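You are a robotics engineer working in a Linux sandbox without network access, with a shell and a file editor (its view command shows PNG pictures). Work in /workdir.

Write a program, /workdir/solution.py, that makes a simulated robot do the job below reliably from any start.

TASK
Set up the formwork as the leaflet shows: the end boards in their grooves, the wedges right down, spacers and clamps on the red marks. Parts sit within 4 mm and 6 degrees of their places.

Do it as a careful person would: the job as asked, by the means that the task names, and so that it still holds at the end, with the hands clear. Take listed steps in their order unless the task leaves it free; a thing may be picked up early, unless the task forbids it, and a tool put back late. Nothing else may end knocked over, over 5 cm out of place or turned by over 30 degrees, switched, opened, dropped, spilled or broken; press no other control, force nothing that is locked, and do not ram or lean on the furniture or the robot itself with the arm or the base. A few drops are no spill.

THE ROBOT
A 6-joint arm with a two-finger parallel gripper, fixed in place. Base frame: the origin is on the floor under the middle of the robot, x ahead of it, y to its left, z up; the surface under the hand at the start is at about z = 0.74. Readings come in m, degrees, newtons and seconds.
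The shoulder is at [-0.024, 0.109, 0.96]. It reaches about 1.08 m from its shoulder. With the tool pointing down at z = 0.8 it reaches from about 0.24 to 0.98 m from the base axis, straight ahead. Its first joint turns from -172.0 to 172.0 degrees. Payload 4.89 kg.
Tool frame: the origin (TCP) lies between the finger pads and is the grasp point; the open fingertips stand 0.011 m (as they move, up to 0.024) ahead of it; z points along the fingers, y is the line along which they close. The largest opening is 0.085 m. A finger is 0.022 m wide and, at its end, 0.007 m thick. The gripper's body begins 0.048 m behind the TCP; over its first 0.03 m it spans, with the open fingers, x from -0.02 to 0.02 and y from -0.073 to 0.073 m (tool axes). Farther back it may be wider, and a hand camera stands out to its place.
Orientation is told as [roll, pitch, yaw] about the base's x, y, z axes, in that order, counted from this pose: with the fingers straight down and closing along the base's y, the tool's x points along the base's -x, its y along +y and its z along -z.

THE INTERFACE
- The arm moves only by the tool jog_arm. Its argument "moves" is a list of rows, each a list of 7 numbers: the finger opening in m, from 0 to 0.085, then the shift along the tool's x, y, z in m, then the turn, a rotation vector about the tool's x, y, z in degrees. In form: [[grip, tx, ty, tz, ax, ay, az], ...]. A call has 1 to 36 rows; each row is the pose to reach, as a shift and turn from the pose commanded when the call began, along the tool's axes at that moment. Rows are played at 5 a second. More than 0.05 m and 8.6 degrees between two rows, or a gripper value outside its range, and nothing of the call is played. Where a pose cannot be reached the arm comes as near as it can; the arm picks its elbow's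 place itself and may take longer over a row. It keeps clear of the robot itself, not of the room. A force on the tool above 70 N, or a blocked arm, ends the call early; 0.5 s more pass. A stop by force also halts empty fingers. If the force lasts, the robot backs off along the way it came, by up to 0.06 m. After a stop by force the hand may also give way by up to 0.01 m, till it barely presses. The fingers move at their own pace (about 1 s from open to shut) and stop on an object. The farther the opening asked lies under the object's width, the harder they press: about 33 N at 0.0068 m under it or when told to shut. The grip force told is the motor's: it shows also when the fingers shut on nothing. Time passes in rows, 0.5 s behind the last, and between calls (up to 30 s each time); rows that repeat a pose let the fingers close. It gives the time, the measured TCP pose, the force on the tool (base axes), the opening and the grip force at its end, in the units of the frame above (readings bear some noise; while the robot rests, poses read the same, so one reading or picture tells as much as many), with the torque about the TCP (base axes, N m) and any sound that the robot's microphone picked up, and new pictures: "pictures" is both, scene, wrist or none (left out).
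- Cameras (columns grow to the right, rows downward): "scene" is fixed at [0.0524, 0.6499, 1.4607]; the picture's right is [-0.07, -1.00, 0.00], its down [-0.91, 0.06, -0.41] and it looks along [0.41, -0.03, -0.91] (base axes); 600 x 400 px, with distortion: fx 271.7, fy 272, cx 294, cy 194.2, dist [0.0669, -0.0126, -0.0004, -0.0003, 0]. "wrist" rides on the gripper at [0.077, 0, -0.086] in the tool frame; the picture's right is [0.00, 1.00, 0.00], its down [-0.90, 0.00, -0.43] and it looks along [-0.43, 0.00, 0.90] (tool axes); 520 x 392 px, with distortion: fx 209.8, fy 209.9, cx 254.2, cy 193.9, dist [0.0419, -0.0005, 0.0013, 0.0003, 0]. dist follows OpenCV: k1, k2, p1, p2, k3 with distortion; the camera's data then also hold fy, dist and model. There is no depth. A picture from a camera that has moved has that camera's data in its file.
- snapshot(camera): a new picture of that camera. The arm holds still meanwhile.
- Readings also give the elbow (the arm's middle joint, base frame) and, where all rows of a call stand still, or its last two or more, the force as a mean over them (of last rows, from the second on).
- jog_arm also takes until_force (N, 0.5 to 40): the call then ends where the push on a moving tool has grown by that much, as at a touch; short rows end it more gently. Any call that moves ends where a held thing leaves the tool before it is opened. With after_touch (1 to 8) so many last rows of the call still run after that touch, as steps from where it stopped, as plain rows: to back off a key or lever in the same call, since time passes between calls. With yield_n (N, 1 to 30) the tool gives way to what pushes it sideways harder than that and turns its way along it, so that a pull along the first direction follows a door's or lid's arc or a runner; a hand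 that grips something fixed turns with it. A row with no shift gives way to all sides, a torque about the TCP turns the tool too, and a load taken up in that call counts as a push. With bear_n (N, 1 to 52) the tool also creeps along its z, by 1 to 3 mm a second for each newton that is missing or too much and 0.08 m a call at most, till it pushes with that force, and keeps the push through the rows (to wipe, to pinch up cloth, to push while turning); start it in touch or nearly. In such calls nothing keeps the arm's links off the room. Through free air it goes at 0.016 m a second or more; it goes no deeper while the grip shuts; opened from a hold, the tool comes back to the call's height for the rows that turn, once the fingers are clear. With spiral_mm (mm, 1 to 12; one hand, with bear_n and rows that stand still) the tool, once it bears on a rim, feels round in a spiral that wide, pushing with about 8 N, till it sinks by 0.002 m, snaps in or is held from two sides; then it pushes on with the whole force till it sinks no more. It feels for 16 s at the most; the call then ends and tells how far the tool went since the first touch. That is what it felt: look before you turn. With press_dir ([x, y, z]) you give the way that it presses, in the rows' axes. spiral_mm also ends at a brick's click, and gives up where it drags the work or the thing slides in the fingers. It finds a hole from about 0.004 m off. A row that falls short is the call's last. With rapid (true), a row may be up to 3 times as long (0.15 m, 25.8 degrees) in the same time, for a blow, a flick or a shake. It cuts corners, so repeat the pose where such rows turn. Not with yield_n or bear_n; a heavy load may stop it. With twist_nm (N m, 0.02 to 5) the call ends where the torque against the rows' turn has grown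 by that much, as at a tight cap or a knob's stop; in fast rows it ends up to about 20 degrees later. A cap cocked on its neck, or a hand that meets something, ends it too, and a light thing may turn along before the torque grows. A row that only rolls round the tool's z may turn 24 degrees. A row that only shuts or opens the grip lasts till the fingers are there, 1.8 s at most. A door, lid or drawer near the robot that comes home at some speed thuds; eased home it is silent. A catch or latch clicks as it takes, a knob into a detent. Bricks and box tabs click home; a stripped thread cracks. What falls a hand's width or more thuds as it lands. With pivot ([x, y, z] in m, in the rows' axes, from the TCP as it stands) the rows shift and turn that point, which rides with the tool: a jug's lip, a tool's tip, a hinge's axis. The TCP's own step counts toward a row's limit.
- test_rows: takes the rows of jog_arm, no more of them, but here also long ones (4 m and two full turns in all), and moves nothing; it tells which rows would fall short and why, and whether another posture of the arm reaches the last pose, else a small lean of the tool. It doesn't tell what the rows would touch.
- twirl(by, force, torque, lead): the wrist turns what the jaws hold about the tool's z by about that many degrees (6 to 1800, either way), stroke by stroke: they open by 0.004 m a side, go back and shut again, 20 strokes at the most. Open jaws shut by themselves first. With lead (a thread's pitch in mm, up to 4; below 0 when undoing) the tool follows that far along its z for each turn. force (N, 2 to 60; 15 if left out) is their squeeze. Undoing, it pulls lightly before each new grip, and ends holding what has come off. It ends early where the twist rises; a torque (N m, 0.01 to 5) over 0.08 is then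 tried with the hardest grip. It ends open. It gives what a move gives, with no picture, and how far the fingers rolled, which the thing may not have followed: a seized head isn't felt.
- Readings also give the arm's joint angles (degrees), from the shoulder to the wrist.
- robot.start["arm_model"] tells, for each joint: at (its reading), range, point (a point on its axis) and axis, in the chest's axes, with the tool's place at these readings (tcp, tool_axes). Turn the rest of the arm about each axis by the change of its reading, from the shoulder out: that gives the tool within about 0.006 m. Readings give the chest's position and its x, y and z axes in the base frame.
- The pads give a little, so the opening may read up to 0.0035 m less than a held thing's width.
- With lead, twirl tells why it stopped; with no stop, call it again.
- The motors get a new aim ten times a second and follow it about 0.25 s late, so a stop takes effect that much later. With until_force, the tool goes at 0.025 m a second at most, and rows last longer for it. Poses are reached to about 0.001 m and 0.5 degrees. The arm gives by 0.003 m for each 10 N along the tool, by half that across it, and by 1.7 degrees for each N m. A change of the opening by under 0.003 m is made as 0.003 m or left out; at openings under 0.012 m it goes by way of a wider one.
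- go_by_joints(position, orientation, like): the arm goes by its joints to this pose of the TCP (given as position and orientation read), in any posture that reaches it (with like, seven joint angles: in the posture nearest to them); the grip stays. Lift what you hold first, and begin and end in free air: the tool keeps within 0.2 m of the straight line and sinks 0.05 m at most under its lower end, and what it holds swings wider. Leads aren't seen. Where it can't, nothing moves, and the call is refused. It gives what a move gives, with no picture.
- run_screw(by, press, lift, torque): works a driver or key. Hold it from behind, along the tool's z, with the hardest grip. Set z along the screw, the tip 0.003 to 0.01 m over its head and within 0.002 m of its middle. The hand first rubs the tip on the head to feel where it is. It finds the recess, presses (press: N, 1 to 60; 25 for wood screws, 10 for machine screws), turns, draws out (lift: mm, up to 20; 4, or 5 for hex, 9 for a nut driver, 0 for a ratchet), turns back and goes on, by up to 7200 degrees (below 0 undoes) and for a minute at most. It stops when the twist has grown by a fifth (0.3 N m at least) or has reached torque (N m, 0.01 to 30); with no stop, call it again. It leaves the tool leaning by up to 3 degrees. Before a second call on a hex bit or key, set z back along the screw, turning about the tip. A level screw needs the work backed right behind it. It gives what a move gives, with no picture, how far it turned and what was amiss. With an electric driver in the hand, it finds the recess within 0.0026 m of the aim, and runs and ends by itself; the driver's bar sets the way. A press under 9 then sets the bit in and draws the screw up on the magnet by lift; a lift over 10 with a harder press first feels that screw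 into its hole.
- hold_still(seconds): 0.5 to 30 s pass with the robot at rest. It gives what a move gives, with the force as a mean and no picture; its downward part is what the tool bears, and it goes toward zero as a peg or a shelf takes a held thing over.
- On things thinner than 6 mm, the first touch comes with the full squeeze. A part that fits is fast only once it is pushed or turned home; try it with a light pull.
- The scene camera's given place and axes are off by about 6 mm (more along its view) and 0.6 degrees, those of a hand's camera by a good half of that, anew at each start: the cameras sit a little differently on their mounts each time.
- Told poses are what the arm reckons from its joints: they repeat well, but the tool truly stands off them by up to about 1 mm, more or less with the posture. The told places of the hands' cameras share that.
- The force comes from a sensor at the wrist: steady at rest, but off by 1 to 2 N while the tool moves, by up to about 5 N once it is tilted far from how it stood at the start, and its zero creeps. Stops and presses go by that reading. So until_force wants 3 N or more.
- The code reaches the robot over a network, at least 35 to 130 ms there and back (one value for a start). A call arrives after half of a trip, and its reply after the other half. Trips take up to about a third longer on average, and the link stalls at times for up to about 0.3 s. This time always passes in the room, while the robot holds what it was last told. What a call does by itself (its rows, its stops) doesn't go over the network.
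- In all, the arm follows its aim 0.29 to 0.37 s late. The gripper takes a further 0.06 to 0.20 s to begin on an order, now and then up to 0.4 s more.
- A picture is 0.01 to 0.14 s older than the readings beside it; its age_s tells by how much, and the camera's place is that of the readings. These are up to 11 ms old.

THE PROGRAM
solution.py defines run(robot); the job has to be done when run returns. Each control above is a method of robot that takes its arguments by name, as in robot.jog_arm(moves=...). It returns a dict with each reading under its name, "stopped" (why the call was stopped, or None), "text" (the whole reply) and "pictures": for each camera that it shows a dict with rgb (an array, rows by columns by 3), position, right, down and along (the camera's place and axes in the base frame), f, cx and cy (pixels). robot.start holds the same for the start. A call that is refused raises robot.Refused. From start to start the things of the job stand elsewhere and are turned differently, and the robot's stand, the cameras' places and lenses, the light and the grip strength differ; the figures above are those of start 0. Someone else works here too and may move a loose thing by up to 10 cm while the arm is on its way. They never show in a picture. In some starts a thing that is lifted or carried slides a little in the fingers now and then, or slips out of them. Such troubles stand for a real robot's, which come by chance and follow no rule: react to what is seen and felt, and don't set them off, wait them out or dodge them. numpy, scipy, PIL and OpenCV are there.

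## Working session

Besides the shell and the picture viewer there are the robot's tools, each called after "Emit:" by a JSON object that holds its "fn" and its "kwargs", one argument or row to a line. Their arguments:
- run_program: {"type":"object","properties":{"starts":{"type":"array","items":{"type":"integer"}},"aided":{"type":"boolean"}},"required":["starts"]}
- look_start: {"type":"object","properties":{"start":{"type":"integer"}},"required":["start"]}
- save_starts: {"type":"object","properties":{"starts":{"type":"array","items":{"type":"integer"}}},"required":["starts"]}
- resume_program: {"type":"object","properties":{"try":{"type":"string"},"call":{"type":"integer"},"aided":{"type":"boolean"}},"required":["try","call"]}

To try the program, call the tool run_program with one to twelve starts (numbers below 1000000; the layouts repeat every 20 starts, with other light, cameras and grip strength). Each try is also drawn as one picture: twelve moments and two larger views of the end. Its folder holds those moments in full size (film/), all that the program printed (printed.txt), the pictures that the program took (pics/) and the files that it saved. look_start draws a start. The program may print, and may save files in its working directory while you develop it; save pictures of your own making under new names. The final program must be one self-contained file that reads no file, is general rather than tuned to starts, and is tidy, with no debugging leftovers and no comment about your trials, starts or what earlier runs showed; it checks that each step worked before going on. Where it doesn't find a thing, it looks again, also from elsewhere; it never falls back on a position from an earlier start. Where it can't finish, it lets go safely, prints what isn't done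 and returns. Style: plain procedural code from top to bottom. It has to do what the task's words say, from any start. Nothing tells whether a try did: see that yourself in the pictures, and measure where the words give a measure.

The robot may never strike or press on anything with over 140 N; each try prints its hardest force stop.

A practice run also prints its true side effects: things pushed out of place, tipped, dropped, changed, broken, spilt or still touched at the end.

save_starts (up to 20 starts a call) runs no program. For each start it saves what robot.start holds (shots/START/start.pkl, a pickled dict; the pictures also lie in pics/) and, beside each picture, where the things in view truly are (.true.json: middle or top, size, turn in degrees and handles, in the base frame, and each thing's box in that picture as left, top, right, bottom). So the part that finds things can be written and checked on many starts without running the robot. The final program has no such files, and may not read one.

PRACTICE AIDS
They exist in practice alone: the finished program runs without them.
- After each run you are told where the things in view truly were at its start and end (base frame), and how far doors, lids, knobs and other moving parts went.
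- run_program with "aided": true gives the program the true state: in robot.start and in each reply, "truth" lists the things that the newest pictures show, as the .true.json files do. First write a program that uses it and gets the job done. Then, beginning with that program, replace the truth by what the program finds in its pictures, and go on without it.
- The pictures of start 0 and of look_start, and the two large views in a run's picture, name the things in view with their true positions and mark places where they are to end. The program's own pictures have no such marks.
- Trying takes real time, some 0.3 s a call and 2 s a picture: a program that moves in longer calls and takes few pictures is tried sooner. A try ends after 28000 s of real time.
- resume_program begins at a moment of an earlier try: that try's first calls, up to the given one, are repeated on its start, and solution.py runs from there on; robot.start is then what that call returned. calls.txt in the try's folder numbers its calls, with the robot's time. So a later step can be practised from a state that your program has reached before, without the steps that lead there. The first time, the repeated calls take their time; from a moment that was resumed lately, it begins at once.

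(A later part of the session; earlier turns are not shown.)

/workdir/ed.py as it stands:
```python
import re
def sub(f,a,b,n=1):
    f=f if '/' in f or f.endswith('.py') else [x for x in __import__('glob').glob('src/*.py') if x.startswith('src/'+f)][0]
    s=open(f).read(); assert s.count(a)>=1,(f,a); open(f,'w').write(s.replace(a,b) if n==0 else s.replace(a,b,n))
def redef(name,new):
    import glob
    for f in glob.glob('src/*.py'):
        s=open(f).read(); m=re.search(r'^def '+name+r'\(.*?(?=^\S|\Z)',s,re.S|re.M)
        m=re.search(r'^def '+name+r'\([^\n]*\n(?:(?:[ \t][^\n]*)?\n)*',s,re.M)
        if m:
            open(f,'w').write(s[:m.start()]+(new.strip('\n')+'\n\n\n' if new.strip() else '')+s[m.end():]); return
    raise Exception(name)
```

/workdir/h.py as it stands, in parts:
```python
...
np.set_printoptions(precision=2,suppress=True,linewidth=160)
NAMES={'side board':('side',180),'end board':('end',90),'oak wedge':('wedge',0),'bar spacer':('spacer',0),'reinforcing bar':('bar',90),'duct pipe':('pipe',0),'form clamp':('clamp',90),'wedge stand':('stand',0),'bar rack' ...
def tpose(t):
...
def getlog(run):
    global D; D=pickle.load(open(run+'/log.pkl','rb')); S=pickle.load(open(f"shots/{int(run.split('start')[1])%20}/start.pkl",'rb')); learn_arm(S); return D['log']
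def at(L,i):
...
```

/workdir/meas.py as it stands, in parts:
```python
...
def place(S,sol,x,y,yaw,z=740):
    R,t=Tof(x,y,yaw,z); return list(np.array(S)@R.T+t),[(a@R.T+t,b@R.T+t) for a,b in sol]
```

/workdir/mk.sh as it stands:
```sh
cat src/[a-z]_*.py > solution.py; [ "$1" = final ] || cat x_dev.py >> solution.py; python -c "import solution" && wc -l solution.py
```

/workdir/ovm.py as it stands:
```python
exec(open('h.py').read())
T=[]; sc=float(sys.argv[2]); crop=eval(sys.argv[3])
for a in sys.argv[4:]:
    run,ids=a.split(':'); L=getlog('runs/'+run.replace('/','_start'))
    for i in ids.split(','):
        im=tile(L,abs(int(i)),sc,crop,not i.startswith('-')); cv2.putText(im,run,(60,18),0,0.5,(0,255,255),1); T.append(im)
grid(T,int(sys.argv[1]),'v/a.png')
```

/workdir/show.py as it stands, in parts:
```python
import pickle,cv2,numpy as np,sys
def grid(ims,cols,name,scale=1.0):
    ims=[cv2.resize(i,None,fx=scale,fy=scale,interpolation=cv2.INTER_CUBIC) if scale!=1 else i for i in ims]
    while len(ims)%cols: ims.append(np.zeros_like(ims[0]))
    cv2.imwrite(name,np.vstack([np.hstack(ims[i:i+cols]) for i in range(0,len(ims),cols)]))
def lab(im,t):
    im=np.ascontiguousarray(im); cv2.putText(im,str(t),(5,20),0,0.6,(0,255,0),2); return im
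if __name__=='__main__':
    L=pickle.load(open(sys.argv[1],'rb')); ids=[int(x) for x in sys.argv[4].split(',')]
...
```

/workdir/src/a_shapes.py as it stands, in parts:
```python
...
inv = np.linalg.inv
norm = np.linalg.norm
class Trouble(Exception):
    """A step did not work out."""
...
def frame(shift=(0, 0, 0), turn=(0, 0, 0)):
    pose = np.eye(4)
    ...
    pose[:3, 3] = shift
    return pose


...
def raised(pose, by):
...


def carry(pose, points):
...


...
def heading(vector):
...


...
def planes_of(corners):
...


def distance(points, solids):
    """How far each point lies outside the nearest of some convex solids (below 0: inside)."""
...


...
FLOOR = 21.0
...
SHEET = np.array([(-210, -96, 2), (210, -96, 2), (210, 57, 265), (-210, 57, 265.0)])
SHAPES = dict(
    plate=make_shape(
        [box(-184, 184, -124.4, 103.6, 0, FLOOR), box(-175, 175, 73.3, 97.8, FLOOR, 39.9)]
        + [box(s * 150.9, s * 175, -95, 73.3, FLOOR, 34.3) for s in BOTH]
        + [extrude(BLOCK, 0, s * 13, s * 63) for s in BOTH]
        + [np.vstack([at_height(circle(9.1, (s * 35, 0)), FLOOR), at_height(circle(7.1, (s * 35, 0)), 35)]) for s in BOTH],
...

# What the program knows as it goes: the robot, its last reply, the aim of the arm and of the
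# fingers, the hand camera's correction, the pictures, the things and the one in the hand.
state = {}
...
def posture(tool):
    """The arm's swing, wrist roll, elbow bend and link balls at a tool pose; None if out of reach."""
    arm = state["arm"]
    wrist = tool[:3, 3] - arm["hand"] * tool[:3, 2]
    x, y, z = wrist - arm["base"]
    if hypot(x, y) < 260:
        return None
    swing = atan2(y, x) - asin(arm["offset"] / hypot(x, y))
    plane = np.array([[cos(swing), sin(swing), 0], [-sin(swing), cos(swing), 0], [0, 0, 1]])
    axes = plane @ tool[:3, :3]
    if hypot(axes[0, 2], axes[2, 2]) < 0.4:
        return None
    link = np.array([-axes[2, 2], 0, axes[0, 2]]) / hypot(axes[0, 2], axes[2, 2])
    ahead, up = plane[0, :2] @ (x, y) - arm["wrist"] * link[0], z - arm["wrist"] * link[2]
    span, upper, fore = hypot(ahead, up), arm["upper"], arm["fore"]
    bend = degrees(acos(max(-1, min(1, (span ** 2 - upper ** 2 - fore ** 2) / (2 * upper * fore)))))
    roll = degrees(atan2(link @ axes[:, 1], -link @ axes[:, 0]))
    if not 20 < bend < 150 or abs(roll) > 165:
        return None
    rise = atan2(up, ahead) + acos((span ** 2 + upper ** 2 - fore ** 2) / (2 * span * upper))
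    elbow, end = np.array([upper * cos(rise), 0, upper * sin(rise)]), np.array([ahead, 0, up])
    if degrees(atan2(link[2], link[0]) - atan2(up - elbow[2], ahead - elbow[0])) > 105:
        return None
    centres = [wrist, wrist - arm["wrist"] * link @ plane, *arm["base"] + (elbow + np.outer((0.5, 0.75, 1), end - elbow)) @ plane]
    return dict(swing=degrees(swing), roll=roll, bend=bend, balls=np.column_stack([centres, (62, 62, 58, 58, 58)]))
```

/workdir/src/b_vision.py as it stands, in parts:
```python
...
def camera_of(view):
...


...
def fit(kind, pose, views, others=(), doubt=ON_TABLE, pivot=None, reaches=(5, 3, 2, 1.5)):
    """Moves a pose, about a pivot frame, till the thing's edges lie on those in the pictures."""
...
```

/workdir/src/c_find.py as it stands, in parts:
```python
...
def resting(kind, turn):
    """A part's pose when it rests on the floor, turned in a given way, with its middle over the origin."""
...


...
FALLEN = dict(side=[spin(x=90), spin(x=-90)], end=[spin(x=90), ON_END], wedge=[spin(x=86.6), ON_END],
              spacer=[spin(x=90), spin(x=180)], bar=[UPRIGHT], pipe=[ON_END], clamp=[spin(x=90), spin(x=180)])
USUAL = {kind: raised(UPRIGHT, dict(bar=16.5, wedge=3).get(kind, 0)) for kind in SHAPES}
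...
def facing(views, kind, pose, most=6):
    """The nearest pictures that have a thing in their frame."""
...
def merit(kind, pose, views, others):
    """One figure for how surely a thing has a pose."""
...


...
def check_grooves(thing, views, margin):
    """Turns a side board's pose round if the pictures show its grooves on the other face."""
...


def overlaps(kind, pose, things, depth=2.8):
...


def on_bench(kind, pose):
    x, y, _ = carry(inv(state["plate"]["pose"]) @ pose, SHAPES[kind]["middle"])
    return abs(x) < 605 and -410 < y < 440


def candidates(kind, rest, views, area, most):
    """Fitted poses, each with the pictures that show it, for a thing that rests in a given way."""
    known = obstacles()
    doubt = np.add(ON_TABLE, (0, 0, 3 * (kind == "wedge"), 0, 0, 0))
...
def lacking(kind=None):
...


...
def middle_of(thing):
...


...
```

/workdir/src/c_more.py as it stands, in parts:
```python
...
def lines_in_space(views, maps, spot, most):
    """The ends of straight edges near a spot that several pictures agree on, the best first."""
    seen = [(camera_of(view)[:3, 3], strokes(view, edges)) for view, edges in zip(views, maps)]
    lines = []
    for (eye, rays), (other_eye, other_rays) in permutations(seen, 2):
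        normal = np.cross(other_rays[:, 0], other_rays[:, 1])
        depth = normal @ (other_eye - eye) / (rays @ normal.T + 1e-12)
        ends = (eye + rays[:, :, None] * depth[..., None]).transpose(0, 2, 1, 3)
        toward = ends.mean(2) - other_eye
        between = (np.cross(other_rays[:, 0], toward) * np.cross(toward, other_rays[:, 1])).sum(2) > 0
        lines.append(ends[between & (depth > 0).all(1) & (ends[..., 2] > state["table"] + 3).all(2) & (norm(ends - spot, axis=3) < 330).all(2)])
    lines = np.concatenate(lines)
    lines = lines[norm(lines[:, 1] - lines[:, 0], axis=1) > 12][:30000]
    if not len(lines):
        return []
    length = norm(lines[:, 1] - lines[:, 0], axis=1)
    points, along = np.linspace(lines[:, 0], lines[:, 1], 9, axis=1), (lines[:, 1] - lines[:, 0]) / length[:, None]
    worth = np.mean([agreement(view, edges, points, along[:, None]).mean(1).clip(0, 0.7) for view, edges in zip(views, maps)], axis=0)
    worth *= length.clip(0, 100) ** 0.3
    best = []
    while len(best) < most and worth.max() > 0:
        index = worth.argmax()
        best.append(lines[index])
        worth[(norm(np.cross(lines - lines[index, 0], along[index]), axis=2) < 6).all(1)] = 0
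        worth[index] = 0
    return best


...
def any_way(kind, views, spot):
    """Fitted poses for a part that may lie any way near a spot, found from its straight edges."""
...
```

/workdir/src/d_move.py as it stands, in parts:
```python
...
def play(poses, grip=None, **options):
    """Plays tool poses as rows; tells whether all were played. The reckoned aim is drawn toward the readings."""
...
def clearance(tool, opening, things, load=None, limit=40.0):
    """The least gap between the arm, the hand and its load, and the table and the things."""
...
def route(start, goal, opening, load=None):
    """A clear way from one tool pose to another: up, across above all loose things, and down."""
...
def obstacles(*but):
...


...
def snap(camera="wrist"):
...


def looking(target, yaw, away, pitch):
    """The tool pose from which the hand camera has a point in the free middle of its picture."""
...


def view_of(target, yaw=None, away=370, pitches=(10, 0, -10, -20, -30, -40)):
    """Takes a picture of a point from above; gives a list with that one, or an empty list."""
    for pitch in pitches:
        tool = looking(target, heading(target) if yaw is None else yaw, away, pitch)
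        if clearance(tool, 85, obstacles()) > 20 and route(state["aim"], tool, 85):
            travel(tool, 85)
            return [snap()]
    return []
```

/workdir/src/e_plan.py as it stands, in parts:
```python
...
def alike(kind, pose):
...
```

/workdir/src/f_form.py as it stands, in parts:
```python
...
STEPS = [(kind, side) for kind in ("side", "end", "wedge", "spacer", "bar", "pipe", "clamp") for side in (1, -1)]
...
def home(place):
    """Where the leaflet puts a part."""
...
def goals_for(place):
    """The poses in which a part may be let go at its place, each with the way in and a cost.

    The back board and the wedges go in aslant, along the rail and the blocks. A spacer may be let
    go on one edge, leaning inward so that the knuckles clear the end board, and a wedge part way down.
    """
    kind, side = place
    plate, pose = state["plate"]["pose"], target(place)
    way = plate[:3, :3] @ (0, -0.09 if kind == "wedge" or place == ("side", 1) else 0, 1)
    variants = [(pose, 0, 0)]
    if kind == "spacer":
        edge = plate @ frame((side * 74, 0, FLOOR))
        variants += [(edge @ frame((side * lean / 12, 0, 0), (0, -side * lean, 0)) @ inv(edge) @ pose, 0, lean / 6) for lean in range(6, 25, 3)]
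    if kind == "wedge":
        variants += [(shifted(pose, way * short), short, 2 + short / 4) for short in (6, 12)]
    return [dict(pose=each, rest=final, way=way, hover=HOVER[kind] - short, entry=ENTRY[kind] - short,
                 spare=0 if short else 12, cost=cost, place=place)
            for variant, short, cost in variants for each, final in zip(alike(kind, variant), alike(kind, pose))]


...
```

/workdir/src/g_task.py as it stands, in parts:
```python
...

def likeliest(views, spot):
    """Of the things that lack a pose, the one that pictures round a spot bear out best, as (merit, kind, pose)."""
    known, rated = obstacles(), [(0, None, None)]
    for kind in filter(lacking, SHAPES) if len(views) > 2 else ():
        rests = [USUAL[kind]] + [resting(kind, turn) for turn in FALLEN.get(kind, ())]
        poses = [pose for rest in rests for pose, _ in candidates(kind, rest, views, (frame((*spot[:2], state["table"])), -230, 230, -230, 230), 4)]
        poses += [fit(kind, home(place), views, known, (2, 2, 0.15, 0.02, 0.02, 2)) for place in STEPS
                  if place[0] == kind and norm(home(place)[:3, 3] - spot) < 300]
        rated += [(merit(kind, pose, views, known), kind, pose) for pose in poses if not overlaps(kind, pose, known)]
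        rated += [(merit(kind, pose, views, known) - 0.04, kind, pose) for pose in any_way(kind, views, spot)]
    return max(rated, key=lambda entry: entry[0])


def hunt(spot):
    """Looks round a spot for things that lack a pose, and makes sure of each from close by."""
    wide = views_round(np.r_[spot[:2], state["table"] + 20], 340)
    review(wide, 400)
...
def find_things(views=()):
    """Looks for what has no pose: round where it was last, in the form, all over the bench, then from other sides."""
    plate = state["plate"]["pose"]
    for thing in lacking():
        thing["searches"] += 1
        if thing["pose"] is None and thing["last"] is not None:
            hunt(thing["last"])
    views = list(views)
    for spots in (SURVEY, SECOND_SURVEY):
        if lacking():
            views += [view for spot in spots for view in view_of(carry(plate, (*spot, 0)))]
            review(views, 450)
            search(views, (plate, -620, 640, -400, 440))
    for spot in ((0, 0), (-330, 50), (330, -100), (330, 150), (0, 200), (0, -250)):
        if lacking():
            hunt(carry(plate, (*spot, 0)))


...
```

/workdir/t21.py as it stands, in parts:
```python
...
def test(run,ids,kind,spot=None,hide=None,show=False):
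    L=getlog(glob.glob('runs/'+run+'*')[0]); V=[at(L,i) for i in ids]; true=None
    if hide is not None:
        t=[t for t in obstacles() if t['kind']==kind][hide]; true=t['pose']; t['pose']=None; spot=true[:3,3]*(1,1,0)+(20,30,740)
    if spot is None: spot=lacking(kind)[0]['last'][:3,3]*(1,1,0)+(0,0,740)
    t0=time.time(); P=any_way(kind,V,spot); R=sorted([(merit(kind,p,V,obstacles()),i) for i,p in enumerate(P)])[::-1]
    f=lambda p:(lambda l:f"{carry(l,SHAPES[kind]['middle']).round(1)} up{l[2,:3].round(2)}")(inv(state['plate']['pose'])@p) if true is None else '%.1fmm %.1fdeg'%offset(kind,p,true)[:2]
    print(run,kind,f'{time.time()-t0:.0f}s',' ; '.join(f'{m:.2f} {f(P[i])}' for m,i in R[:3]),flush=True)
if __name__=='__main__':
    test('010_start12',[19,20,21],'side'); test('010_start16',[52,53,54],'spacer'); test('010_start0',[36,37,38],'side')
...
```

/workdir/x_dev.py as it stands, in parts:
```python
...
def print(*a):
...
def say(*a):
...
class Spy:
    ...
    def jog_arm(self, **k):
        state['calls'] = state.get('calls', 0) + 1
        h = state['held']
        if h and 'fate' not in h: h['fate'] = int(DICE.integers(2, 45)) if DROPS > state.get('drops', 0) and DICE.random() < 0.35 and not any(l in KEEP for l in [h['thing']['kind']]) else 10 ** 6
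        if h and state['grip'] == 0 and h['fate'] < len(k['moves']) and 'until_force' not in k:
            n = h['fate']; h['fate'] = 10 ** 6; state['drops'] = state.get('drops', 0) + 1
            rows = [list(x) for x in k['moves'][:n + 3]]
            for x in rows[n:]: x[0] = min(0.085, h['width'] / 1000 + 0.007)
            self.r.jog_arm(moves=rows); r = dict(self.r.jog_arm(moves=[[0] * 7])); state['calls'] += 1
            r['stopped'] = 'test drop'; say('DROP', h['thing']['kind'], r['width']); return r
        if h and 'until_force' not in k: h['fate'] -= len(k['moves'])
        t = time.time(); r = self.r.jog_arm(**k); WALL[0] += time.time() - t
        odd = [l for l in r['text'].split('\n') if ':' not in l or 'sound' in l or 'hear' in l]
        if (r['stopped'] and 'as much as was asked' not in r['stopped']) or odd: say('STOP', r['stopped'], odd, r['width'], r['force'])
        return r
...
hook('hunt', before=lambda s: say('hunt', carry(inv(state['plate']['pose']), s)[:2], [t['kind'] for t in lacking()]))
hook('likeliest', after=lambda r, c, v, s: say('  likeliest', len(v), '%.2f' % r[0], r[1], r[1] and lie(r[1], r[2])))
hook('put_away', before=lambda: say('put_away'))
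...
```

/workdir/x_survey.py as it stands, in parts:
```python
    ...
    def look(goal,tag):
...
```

```bash
cd /workdir && cat > /tmp/e6.py <<'EOF'
from ed import *
sub('f','''    return [dict(pose=each, rest=final, way=way,''','''    return [dict(pose=each, rest=pose, way=way,''')
sub('f','for each, final in zip(alike(kind, variant), alike(kind, pose))]','for each in alike(kind, variant)]')
sub('a','''# What the program knows''','''# A pipe is hollow: a pin may stand inside it.
SHAPES["pipe"].update({key: SHAPES["pipe"][key][norm(SHAPES["pipe"][key][:, :2], axis=1) > 11] for key in ("core", "probes")})

# What the program knows''')
sub('a','if hypot(x, y) < 260:','if hypot(x, y) < 330:')
redef('on_bench','''
def on_bench(kind, pose):
    """Whether a pose lies on the bench and off the leaflet, whose print has edges of every sort."""
    middle = carry(pose, SHAPES[kind]["middle"])
    x, y, _ = carry(inv(state["plate"]["pose"]), middle)
    leaflets = [thing for thing in obstacles() if thing["kind"] == "leaflet"]
    return abs(x) < 605 and -410 < y < 440 and not any(distance(carry(inv(each["pose"]), middle), [UNDER_SHEET]) < 10 for each in leaflets)
''')
sub('a','SHAPES = dict(','UNDER_SHEET = planes_of(np.vstack([SHEET, SHEET * (1, 1, 0) - (0, 0, 20)]))\nSHAPES = dict(')
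sub('c_more','''    lines = lines[norm(lines[:, 1] - lines[:, 0], axis=1) > 12][:30000]
''','''    lines = lines[norm(lines[:, 1] - lines[:, 0], axis=1) > 12]
    for leaflet in [thing for thing in obstacles() if thing["kind"] == "leaflet"]:
        lines = lines[distance(carry(inv(leaflet["pose"]), lines.mean(1)), [UNDER_SHEET]) > 10][:30000]
''')
sub('c_more','if not overlaps(kind, pose, known)]','if on_bench(kind, pose) and not overlaps(kind, pose, known)]')
redef('likeliest','''
def likeliest(views, spot):
    """Of the things that lack a pose, the one that pictures round a spot bear out best, as (merit, kind, pose)."""
    known, rated, plate = obstacles(), [(0, None, None)], state["plate"]["pose"]
    areas = [(frame((*spot[:2], state["table"])), -230, 230, -230, 230)]
    if norm(spot[:2] - plate[:2, 3]) < 350:
        areas.append((raised(plate, FLOOR), -150, 150, -120, 70))
    for kind in filter(lacking, SHAPES) if len(views) > 2 else ():
        rests = [USUAL[kind]] + [resting(kind, turn) for turn in FALLEN.get(kind, ())]
        poses = [pose for rest in rests for area in areas for pose, _ in candidates(kind, rest, views, area, 6)]
        poses += [fit(kind, home(place), views, known, (2, 2, 0.15, 0.02, 0.02, 2)) for place in STEPS if place[0] == kind and len(areas) > 1]
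        rated += [(merit(kind, pose, views, known), kind, pose) for pose in poses if not overlaps(kind, pose, known)]
        if kind in NAMES:
            rated += [(merit(kind, pose, views, known) - 0.04, kind, pose) for pose in any_way(kind, views, spot)]
    return max(rated, key=lambda entry: entry[0])
''')
redef('search','''
def search(views, area):
    """Gives poses to the things that lack one, the best borne out first; faint and fallen ones are only noted for a closer look."""
    found, wanted, doubtful = [], lacking(), []
    for sure, fallen in ((0.54, False), (0.4, True)):
        for kind in filter(lacking, SHAPES):
            for rest in [resting(kind, turn) for turn in FALLEN.get(kind, ())] if fallen else [USUAL[kind]]:
                found += [[None, kind, pose, near] for pose, near in candidates(kind, rest, views, area, 6)]
        while found:
            for entry in found:
                if entry[0] is None:
                    entry[0] = merit(*entry[1:], obstacles())
            worth, kind, pose, near = max(found, key=lambda entry: entry[0])
            if worth < sure:
                break
            thing = lacking(kind)[0]
            thing["pose"] = pose
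            doubtful += [thing] * (fallen and kind != "leaflet")
            found = [entry for entry in found if lacking(entry[1]) and not overlaps(entry[1], entry[2], [thing])]
            for entry in found:
                if norm(entry[2][:3, 3] - pose[:3, 3]) < SHAPES[kind]["radius"] + 100:
                    entry[0] = None
    for thing in wanted:
        if thing["pose"] is not None:
            check_grooves(thing, facing(views, thing["kind"], thing["pose"]), 0)
    for thing in doubtful:
        thing.update(last=middle_of(thing), pose=None)
    return doubtful
''')
sub('g','''    for thing in lacking():
        thing["searches"] += 1
        if thing["pose"] is None and thing["last"] is not None:
            hunt(thing["last"])
''','''
    def hunt_for(things):
        for thing in things:
            if thing["pose"] is None and thing["last"] is not None:
                hunt(thing["last"])

    for thing in lacking():
        thing["searches"] += 1
    hunt_for(lacking())
''')
sub('g','            search(views, (plate, -620, 640, -400, 440))','            hunt_for(search(views, (plate, -620, 640, -400, 440)))')
redef('view_of','''
def view_of(target, yaw=None, away=370, pitches=(10, 0, -10, -20, -30, -40)):
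    """Takes a picture of a point from above, or from as near there as the arm gets; gives a list with that one, or an empty list."""
    for pitch in pitches:
        tool = looking(target, heading(target) if yaw is None else yaw, away, pitch)
        if clearance(tool, 85, obstacles()) > 20 and (path := route(state["aim"], tool, 85)):
            if not play(path, 85):
                if "force" in (state["reply"]["stopped"] or ""):
                    raise Trouble("the hand was stopped on its way")
                play([state["aim"]] * 2)
            return [snap()]
    return []
''')
sub('x_dev.py',"        if (r['stopped'] and","        if not r['stopped'] and ('short' in r['text'] or 'reach' in r['text']): say('SHORT', r['text'][:300])\n        if (r['stopped'] and")
EOF
python /tmp/e6.py; cat > t22.py <<'EOF'
exec(open('h.py').read())
def rep(run,end,n=5,drop=None):
    L=getlog('runs/'+run); V=[at(L,i) for i in range(end-n,end)]
    s=carry(camera_of(V[0]),(0,0,0)); 
    # spot = common look-at point
    A=sum(np.eye(3)-np.outer(d,d) for d in [v['tool'][:3,:3]@(-.26,0,.966) for v in V]); b=sum((np.eye(3)-np.outer(d,d))@camera_of(v)[:3,3] for v in V for d in [v['tool'][:3,:3]@(-.26,0,.966)])
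    spot=np.linalg.solve(A,b); t0=time.time(); w,k,p=likeliest(V,spot)
    pl=inv(state['plate']['pose']); print(run,end,'%.2f'%w,k,k and (carry(pl@p,SHAPES[k]['middle']).round(1),(pl@p)[2,:3].round(2)),f'{time.time()-t0:.0f}s',
      'truth',[(carry(pl,np.array(t['centre'])*1000).round(),t['tilt']) for t in L[end-1]['truth'] or [] if k and NAMES_.get(t['name'],[0])[0]==k and norm(np.array(t['centre'])*1000-spot)<150],flush=True)
NAMES_=NAMES; NAMES=dict(side="side board", end="end board", wedge="wedge", spacer="spacer", bar="bar", pipe="pipe", clamp="clamp")
if __name__=='__main__':
    for a in sys.argv[1:]:
        r,e=a.split(':'); [rep(r.replace('/','_start'),int(x)) for x in e.split(',')]
EOF
export OMP_NUM_THREADS=1; (python t22.py 011/15:128 011/5:95,159,47 > /tmp/a.txt 2>&1 & python t22.py 011/7:111 011/13:64,69 > /tmp/b.txt 2>&1; wait); cat /tmp/a.txt /tmp/b.txt; python ovm.py 3 1.25 "(60,460,100,392)" 011/10:66,68,-69
```

```text
011_start15 128 0.58 spacer (array([64. , -0.3, 32. ]), array([-0.,  1.,  0.])) 12s truth [(array([63., -0., 32.]), 90)]
011_start5 95 0.59 spacer (array([92. , -1.1, 31.9]), array([-0.,  1., -0.])) 11s truth [(array([93., -2., 32.]), 90)]
011_start5 159 0.55 spacer (array([82.8, -3.6, 79.4]), array([-0.48,  0.  ,  0.88])) 11s truth [(array([92., -1., 32.]), 90), (array([84., -4., 79.]), 29)]
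011_start5 47 0.47 end (array([204.4,  98.6,  26.6]), array([-0.01, -0.77, -0.64])) 8s truth [(array([292.,  31.,  35.]), 0), (array([205.,  98.,  27.]), 51)]
011_start7 111 0.77 pipe (array([25.8, -0.4, 61.2]), array([-0.23,  0.15,  0.96])) 9s truth [(array([26., -0., 62.]), 16)]
011_start13 64 0.53 wedge (array([227.6, 158.2,  48.7]), array([-0., -0.,  1.])) 8s truth [(array([227., 157.,  48.]), 0), (array([294., 139.,  48.]), 0)]
011_start13 69 0.61 wedge (array([227.6, 158.2,  49.5]), array([-0., -0.,  1.])) 7s truth [(array([227., 157.,  48.]), 0), (array([294., 139.,  48.]), 0)]
```

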